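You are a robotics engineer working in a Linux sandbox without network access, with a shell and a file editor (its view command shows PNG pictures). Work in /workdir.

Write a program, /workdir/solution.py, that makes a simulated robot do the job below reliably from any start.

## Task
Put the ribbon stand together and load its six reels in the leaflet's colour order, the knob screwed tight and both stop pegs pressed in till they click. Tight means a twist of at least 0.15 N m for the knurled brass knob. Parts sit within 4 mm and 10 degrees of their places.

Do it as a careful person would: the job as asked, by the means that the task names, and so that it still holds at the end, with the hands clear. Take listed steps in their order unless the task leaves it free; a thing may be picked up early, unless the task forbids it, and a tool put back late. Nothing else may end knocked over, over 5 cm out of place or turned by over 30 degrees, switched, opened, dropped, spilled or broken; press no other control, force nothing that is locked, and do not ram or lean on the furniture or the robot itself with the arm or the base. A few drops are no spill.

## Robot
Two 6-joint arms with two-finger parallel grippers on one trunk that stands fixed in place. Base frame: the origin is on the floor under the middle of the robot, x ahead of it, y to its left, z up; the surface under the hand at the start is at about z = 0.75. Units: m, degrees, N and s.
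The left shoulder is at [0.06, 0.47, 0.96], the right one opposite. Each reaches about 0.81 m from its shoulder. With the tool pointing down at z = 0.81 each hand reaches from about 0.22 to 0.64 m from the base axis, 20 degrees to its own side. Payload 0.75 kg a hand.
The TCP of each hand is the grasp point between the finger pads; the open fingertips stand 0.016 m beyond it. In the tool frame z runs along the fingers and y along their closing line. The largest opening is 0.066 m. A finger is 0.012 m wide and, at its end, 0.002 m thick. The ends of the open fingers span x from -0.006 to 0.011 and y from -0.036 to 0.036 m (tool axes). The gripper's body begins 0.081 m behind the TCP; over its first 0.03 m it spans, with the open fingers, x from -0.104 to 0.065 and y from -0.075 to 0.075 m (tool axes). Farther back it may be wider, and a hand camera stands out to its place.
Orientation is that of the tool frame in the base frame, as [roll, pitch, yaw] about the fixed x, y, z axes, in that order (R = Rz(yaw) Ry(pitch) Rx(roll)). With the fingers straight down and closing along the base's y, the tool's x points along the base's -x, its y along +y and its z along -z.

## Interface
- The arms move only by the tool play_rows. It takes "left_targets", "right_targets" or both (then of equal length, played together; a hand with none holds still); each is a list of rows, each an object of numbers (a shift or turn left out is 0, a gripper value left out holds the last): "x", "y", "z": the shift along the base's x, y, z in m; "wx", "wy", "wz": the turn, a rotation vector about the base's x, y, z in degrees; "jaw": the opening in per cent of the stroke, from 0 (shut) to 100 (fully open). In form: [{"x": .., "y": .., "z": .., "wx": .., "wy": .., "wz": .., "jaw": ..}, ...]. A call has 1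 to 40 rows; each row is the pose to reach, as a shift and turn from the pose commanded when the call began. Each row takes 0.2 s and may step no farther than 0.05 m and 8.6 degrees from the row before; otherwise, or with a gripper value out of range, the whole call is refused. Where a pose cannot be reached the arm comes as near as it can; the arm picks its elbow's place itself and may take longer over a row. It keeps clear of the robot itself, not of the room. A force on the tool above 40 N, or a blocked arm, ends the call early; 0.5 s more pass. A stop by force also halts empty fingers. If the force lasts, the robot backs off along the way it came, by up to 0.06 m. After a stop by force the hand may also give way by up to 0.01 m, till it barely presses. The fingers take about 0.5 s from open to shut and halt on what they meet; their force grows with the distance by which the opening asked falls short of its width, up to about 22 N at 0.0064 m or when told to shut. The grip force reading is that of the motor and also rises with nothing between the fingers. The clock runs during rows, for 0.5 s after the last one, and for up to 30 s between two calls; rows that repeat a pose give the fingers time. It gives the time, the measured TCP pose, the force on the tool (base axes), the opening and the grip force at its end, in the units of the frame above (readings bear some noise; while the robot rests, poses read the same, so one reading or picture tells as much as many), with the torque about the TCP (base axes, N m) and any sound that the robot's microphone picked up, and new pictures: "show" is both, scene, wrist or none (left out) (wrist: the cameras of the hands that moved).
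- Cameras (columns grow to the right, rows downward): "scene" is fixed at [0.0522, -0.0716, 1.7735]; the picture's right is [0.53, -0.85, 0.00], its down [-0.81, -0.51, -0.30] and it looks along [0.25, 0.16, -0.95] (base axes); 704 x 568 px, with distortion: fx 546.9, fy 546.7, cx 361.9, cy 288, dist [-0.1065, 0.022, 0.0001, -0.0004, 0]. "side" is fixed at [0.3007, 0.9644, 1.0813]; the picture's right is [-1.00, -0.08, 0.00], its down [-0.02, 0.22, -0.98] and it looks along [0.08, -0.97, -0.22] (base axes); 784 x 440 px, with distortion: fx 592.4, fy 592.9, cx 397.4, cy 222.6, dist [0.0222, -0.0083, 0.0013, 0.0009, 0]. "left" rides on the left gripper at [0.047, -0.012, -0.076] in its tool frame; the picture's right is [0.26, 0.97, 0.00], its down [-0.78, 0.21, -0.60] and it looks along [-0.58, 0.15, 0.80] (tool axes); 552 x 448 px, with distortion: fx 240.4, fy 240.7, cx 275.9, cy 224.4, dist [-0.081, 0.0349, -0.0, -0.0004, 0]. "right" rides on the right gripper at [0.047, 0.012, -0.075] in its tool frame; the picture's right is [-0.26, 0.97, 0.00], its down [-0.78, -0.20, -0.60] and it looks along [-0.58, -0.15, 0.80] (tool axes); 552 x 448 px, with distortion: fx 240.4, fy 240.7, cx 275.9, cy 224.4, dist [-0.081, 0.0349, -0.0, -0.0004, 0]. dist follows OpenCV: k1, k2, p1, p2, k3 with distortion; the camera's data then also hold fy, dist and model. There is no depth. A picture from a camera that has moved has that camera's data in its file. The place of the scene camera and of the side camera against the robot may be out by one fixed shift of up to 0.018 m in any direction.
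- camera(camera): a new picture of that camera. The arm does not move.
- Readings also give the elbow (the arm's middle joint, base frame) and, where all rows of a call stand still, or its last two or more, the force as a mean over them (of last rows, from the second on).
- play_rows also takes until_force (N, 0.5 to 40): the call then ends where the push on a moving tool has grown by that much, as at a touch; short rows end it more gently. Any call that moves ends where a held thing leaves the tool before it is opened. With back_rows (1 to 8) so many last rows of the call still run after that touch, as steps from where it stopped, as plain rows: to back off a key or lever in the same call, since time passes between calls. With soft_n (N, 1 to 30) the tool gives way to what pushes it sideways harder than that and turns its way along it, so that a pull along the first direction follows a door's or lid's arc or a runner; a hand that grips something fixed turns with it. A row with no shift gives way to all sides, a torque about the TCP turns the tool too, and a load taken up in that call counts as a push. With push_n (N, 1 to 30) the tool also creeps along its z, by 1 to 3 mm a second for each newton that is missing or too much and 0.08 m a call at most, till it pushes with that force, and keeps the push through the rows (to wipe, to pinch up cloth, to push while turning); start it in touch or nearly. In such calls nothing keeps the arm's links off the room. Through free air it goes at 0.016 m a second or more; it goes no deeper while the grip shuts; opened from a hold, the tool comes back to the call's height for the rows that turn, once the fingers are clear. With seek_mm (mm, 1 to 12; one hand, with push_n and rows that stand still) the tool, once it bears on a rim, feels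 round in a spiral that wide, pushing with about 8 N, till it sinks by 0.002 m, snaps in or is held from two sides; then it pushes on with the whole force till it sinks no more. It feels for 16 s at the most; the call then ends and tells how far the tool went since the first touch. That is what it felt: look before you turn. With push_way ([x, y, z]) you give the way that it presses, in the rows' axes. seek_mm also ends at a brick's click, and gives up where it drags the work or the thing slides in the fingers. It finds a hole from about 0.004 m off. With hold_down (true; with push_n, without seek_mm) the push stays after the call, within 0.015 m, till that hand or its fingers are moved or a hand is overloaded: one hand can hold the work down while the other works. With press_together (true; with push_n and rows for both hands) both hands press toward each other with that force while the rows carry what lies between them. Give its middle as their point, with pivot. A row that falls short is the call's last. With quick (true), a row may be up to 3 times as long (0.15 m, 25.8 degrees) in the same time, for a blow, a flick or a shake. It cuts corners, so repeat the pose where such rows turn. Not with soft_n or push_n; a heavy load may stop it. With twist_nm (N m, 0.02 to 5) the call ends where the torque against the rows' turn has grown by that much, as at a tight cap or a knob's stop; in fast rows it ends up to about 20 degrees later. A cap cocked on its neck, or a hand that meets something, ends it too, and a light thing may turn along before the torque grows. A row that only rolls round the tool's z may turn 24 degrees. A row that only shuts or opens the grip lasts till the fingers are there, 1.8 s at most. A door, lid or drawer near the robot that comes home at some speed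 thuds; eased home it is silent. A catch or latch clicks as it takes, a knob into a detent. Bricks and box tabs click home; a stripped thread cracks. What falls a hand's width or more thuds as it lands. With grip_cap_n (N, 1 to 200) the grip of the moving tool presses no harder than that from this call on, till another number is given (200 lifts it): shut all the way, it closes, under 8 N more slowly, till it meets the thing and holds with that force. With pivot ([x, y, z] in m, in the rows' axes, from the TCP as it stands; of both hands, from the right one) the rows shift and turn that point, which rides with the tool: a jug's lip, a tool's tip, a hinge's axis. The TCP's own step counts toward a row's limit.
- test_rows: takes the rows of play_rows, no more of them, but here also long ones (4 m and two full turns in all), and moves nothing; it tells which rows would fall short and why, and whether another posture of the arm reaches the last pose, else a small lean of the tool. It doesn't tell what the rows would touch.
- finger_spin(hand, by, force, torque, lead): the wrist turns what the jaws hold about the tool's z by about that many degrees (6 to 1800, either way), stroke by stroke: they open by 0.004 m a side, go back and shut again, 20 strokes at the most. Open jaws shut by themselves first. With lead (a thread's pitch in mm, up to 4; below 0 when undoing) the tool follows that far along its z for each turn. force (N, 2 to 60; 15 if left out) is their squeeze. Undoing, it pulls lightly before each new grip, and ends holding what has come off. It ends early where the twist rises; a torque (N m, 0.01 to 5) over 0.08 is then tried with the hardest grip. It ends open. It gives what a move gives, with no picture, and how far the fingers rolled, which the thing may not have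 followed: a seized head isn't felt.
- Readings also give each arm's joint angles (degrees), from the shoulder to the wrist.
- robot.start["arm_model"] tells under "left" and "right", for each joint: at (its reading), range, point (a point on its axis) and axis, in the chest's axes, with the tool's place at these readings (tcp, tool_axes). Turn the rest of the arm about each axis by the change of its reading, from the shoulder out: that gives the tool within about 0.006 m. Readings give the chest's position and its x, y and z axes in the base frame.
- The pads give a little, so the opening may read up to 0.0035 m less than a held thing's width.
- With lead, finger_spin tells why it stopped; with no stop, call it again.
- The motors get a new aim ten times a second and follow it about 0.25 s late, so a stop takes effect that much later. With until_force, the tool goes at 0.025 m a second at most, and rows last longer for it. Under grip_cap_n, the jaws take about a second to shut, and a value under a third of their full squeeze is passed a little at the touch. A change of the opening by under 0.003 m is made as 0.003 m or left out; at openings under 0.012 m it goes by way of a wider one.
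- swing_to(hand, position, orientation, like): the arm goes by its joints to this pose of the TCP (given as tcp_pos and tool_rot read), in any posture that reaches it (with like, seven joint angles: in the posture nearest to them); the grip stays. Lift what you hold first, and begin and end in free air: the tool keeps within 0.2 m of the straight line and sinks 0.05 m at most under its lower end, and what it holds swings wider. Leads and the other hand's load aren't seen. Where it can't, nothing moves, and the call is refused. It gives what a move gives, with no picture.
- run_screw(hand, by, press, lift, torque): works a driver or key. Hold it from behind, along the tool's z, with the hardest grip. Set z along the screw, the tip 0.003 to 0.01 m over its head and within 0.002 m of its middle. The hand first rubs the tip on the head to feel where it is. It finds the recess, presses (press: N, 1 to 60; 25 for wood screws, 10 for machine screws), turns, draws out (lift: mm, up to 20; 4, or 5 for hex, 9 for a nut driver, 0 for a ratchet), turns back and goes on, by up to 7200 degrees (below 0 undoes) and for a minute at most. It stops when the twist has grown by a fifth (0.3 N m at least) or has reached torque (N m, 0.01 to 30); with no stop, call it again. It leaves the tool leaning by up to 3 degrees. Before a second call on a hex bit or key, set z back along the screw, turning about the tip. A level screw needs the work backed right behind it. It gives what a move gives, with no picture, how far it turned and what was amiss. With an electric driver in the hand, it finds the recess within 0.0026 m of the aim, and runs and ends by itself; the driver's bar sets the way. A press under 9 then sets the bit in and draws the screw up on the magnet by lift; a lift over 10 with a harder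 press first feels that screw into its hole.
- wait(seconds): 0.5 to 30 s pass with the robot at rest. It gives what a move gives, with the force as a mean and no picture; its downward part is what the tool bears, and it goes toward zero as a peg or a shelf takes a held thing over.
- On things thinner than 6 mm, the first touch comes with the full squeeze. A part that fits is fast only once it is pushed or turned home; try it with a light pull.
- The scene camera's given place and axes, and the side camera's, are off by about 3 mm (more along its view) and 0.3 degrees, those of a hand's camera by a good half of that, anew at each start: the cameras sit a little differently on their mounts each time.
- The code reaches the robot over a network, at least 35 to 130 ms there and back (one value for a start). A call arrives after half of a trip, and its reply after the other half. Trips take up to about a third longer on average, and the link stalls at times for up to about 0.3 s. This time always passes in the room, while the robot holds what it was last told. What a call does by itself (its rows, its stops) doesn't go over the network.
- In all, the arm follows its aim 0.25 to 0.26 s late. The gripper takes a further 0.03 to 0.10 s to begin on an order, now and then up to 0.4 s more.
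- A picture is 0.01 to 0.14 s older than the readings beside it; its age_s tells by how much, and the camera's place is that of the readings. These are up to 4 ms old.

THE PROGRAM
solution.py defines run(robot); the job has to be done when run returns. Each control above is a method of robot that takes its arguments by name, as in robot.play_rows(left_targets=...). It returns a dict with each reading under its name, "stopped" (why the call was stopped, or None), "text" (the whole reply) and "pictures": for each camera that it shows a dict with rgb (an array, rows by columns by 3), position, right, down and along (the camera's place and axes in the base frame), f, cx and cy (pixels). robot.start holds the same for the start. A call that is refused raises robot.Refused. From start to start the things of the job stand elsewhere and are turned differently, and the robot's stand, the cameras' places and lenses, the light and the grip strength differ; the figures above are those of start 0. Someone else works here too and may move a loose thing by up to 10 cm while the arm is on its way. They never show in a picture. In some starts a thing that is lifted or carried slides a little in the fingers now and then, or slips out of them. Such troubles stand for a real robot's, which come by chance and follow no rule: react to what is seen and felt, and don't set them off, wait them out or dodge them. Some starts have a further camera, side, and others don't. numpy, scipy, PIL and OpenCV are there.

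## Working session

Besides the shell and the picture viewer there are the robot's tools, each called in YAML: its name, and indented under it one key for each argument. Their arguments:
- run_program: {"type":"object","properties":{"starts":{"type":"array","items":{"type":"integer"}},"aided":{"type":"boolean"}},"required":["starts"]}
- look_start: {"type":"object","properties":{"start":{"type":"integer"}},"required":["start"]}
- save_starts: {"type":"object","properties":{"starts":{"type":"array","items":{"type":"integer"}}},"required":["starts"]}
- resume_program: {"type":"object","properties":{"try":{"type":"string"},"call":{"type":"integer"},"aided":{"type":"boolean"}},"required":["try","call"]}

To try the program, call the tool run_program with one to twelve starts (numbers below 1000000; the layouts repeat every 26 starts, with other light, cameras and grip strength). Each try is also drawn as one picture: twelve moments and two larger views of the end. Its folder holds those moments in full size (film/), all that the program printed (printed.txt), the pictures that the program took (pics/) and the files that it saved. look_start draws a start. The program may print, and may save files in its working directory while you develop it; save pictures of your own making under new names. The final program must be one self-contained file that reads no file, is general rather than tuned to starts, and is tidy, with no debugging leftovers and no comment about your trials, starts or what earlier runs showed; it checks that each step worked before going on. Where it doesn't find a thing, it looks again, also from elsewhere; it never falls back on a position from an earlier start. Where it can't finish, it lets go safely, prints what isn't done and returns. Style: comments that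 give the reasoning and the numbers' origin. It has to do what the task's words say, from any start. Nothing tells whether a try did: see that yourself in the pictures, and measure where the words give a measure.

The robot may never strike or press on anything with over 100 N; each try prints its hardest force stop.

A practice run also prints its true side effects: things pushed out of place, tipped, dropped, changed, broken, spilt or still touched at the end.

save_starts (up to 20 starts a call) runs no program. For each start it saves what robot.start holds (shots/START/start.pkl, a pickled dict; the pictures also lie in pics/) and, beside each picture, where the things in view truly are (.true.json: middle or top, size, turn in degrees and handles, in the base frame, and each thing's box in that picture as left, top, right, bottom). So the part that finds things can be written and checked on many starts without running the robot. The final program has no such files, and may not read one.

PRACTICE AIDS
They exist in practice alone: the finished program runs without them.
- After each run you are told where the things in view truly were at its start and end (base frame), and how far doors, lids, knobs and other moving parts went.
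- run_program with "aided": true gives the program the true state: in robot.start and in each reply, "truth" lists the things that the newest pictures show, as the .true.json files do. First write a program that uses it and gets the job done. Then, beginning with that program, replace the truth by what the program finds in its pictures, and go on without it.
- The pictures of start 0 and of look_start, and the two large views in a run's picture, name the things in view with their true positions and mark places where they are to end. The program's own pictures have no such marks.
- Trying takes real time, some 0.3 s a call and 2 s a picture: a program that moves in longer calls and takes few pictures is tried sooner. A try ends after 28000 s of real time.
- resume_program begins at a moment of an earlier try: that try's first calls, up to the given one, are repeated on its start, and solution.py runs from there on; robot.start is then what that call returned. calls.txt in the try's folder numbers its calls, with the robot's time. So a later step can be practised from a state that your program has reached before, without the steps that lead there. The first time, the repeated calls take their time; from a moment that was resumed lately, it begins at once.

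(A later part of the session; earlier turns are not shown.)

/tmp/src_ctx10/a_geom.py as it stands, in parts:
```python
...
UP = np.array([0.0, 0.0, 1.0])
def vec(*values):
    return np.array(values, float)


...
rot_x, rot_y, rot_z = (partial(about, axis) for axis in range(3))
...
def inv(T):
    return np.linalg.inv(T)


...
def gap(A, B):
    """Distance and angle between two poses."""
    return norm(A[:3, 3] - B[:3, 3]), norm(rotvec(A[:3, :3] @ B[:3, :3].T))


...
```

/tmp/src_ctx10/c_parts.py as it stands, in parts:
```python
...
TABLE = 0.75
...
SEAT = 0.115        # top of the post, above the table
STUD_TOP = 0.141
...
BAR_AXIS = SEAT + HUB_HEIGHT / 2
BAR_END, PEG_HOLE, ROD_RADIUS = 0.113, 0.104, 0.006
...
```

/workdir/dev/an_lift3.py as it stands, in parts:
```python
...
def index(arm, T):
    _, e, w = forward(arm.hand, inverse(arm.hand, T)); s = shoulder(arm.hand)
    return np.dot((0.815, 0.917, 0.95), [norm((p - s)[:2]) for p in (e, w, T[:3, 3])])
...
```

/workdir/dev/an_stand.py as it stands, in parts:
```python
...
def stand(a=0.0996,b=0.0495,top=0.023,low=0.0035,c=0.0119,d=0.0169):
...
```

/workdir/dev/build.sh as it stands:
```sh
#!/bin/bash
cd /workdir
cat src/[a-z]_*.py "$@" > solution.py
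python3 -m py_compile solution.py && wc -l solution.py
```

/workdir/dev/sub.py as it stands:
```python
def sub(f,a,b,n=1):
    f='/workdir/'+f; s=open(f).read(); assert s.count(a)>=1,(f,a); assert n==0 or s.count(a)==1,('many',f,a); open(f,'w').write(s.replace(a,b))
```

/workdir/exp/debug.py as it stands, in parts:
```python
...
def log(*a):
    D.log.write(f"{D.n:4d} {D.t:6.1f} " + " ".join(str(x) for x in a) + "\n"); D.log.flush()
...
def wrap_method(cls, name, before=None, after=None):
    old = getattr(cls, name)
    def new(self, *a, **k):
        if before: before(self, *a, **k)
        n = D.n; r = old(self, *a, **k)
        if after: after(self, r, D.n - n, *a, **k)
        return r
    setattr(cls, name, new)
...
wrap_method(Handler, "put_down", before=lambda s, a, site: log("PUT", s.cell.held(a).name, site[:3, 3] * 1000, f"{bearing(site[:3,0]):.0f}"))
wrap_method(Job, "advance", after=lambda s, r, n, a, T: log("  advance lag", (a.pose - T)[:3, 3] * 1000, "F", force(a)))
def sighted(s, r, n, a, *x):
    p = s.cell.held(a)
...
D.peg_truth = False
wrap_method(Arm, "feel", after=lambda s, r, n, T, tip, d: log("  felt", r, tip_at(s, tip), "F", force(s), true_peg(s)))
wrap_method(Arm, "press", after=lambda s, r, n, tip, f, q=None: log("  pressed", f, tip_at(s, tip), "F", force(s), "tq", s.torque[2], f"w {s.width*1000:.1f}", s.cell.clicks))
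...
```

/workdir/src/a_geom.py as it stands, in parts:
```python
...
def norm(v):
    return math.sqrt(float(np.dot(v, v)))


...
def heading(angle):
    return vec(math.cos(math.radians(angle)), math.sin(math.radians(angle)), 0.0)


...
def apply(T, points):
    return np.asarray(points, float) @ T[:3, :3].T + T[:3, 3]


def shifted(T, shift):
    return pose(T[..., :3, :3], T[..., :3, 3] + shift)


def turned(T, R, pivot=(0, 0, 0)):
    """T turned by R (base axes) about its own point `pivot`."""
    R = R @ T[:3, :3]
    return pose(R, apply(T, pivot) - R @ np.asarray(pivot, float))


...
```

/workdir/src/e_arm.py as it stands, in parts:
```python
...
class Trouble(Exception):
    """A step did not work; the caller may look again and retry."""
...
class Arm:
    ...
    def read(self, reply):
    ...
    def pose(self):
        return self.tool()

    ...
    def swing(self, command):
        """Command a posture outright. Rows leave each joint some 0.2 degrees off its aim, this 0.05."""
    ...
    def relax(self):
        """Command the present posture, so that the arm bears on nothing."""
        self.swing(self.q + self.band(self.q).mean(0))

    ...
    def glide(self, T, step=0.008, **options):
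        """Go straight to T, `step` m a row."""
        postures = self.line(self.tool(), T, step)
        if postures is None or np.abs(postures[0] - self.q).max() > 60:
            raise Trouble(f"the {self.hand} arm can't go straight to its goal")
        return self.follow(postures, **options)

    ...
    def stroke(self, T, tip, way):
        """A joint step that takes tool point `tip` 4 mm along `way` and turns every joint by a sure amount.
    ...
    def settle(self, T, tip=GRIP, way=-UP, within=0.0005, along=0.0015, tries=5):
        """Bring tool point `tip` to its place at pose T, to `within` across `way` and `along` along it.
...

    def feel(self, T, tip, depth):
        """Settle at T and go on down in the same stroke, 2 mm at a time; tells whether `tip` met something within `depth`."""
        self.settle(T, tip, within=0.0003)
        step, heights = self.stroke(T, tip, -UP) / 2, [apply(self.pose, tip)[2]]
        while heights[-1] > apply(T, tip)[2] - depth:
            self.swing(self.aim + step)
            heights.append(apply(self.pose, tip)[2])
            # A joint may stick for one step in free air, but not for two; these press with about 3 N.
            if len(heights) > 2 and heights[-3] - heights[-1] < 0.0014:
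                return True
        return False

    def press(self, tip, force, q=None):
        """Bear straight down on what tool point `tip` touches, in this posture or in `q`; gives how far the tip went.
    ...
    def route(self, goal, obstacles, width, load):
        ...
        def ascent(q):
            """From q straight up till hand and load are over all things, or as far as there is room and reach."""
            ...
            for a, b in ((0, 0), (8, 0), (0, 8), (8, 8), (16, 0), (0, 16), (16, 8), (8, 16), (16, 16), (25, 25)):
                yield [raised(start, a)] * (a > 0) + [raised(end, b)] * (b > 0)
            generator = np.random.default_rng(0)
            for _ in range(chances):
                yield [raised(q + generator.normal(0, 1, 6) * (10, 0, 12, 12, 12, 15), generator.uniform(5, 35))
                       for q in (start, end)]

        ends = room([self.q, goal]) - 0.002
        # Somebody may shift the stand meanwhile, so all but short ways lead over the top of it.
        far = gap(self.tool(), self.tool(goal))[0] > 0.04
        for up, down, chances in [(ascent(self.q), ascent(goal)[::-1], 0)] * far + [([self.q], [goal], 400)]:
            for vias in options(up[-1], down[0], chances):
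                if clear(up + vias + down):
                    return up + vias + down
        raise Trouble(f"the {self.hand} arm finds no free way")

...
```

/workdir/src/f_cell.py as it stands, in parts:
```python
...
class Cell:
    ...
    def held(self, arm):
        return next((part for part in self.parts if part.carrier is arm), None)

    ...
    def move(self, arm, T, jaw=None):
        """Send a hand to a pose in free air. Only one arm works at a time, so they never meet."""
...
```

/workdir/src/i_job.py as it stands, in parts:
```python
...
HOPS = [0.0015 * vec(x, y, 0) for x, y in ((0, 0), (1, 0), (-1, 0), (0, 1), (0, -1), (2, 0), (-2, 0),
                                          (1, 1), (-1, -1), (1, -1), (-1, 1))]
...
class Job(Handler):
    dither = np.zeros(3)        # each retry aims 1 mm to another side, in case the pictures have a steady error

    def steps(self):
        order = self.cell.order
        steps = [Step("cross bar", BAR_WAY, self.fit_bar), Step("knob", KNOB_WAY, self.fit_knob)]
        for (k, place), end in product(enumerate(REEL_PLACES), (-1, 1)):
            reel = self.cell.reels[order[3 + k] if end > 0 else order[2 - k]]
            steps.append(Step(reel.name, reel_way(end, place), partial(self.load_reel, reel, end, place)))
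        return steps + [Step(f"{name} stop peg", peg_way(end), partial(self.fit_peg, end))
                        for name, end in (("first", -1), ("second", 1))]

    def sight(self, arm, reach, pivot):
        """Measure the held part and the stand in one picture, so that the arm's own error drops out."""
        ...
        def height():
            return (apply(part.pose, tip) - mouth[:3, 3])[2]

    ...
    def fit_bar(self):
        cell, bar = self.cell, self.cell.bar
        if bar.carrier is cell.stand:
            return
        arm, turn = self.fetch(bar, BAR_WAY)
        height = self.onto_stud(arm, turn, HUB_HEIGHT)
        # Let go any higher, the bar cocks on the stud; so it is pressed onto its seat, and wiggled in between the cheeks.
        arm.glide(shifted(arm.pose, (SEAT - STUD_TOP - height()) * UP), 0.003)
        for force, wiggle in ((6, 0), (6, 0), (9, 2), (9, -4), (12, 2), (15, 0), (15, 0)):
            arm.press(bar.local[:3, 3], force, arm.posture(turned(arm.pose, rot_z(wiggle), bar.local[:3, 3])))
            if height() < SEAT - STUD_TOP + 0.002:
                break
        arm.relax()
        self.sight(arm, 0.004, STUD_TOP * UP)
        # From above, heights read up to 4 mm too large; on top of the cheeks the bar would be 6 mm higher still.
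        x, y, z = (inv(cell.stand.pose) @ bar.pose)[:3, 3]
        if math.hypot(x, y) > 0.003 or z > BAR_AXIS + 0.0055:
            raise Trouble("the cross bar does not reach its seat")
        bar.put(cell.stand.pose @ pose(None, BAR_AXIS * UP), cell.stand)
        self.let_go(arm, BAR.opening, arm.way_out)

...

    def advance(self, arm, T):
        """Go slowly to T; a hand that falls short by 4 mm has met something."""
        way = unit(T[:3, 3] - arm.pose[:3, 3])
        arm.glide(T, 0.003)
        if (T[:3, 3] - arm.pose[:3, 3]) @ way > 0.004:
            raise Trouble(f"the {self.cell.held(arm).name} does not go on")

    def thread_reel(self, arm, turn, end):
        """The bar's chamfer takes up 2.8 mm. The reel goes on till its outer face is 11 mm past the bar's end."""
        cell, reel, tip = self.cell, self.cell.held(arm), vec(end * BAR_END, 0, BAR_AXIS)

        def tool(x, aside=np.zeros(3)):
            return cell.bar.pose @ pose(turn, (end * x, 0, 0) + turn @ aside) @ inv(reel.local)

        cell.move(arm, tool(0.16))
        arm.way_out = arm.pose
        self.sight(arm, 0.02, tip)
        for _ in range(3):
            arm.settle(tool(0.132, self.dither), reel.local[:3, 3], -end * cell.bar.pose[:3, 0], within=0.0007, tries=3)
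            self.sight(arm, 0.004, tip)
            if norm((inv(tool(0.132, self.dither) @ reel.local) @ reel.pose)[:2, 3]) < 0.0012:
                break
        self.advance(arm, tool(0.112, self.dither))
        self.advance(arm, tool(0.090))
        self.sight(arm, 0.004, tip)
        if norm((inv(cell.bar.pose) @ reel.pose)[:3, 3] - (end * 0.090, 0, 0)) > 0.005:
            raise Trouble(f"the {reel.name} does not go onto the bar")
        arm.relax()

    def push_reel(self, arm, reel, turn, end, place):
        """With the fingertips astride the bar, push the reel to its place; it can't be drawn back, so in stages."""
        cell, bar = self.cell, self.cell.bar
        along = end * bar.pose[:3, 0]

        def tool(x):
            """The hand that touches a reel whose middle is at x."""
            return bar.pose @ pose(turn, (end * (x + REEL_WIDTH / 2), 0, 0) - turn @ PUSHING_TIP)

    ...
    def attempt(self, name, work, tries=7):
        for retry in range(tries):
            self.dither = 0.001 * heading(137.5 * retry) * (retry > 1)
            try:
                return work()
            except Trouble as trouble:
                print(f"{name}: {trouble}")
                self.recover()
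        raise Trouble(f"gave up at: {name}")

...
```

```bash
cd /workdir/dev; grep -n "dither" ../src/*.py | cut -c1-120; cat > ed.py <<'E'
from sub import sub
sub('src/e_arm.py', '''    def feel(self, T, tip, depth):
        """Settle at T and go on down in the same stroke, 2 mm at a time; tells whether `tip` met something within `depth`."""
        self.settle(T, tip, within=0.0003)
        step, heights = self.stroke(T, tip, -UP) / 2, [apply(self.pose, tip)[2]]
        while heights[-1] > apply(T, tip)[2] - depth:
            self.swing(self.aim + step)
            heights.append(apply(self.pose, tip)[2])
            # A joint may stick for one step in free air, but not for two; these press with about 3 N.
            if len(heights) > 2 and heights[-3] - heights[-1] < 0.0014:
                return True
        return False
''', '''    def feel(self, T, tip, depth, way=-UP):
        """Settle at T and go on in the same stroke, 2 mm at a time; tells whether `tip` met something within `depth`."""
        self.settle(T, tip, way, within=0.0003)
        step, marks = self.stroke(T, tip, way) / 2, [apply(self.pose, tip) @ way]
        while marks[-1] < apply(T, tip) @ way + depth:
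            self.swing(self.aim + step)
            marks.append(apply(self.pose, tip) @ way)
            # A joint may stick for one step in free air, but not for two; these press with about 3 N.
            if len(marks) > 2 and marks[-1] - marks[-3] < 0.0014:
                return True
        return False
''')
sub('src/e_arm.py', '''        # Somebody may shift the stand meanwhile, so all but short ways lead over the top of it.
        far = gap(self.tool(), self.tool(goal))[0] > 0.04
        for up, down, chances in [(ascent(self.q), ascent(goal)[::-1], 0)] * far + [([self.q], [goal], 400)]:
''', '''        # Somebody may shift the stand meanwhile, so long ways lead over the top of it; but a part
        # that goes back to the table stays low, in case it slips.
        high = gap(self.tool(), self.tool(goal))[0] > 0.04 and not (len(load) and self.tool(goal)[2, 3] < TABLE + 0.1)
        for up, down, chances in [(ascent(self.q), ascent(goal)[::-1], 0)] * int(high) + [([self.q], [goal], 400)]:
''')
sub('src/i_job.py', '''    dither = np.zeros(3)        # each retry aims 1 mm to another side, in case the pictures have a steady error

''', '')
sub('src/i_job.py', '''        for retry in range(tries):
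            self.dither = 0.001 * heading(137.5 * retry) * (retry > 1)
''', '''        for _ in range(tries):
''')
s = open('/workdir/src/i_job.py').read()
a, b = s.index('    def advance('), s.index('    def push_reel(')
s = s[:a] + '''    def thread_reel(self, arm, turn, end):
        """The bar's chamfer takes up 2.8 mm. The reel goes on till its outer face is 11 mm past the bar's end."""
        cell, reel, tip = self.cell, self.cell.held(arm), vec(end * BAR_END, 0, BAR_AXIS)

        def tool(x, aside=np.zeros(3)):
            # In these pictures a reel seems 0.7 mm higher than it is.
            return cell.bar.pose @ pose(turn, (end * x, 0, 0.0007) + turn @ aside) @ inv(reel.local)

        cell.move(arm, tool(0.16))
        arm.way_out = arm.pose
        self.sight(arm, 0.02, tip)
        # A hard shove would rock the stand and shift the reels on it, so the hand feels for the bar's end.
        for shift in HOPS[:7]:
            arm.glide(tool(0.134))
            self.sight(arm, 0.004, tip)
            if not arm.feel(tool(0.130, shift), reel.local[:3, 3], 0.010, -end * cell.bar.pose[:3, 0]):
                break
        else:
            raise Trouble(f"the {reel.name} does not find the bar's end")
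        arm.glide(tool(0.090), 0.003)
        self.sight(arm, 0.004, tip)
        if norm((inv(cell.bar.pose) @ reel.pose)[:3, 3] - (end * 0.090, 0, 0)) > 0.005:
            raise Trouble(f"the {reel.name} does not go onto the bar")
        arm.relax()

''' + s[b:]
a, b = s.index('        # Let go any higher, the bar cocks'), s.index('''        arm.relax()
        self.sight(arm, 0.004, STUD_TOP * UP)
        # From above''')
s = s[:a] + '''        # Let go any higher, the bar cocks on the stud; so it is pressed onto its seat. If it lands on a cheek,
        # it is lifted a little and tried farther to one side, or turned.
        middle, across, seat = bar.local[:3, 3], cell.stand.pose[:3, 1], SEAT - STUD_TOP
        arm.glide(shifted(arm.pose, (seat - height()) * UP), 0.003)
        for aside, wiggle in ((-0.002, 0), (0.003, 0), (-0.001, 2.5), (0, -5), (0, 0)):
            for force in (6, 6, 9, 12):
                if arm.press(middle, force)[2] > -0.0005 and height() < seat + 0.002:
                    break
            if height() < seat + 0.002 or not (aside or wiggle):
                break
            arm.glide(turned(shifted(arm.pose, 0.003 * UP + aside * across), rot_z(wiggle), middle), 0.003)
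''' + s[b:]
open('/workdir/src/i_job.py', 'w').write(s)
sub('exp/debug.py', '''wrap_method(Job, "advance", after=lambda s, r, n, a, T: log("  advance lag", (a.pose - T)[:3, 3] * 1000, "F", force(a)))
''', '')
sub('exp/debug.py', 'lambda s, r, n, T, tip, d: log("  felt"', 'lambda s, r, n, T, tip, d, *w: log("  felt"')
E
python3 ed.py; cd ..; dev/build.sh exp/debug.py
```

```text
../src/i_job.py:19:    dither = np.zeros(3)        # each retry aims 1 mm to another side, in case the pictures have a s
../src/i_job.py:254:            arm.settle(tool(0.132, self.dither), reel.local[:3, 3], -end * cell.bar.pose[:3, 0], wit
../src/i_job.py:256:            if norm((inv(tool(0.132, self.dither) @ reel.local) @ reel.pose)[:2, 3]) < 0.0012:
../src/i_job.py:258:        self.advance(arm, tool(0.112, self.dither))
../src/i_job.py:394:            self.dither = 0.001 * heading(137.5 * retry) * (retry > 1)
2659 solution.py
```

```bash
cd /workdir/dev; cat > ed.py <<'E'
from sub import sub
sub('src/i_job.py', '''        for aside, wiggle in ((-0.002, 0), (0.003, 0), (-0.001, 2.5), (0, -5), (0, 0)):
''', '''        for aside, wiggle in ((0, 0), (-0.002, 0), (0.003, 0), (-0.001, 2.5), (0, -5)):
            if aside or wiggle:
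                arm.glide(turned(shifted(arm.pose, 0.003 * UP + aside * across), rot_z(wiggle), middle), 0.003)
''')
sub('src/i_job.py', '''            if height() < seat + 0.002 or not (aside or wiggle):
                break
            arm.glide(turned(shifted(arm.pose, 0.003 * UP + aside * across), rot_z(wiggle), middle), 0.003)
''', '''            if height() < seat + 0.002:
                break
''')
E
python3 ed.py; cd ..; dev/build.sh exp/debug.py
```

```text
2660 solution.py
```

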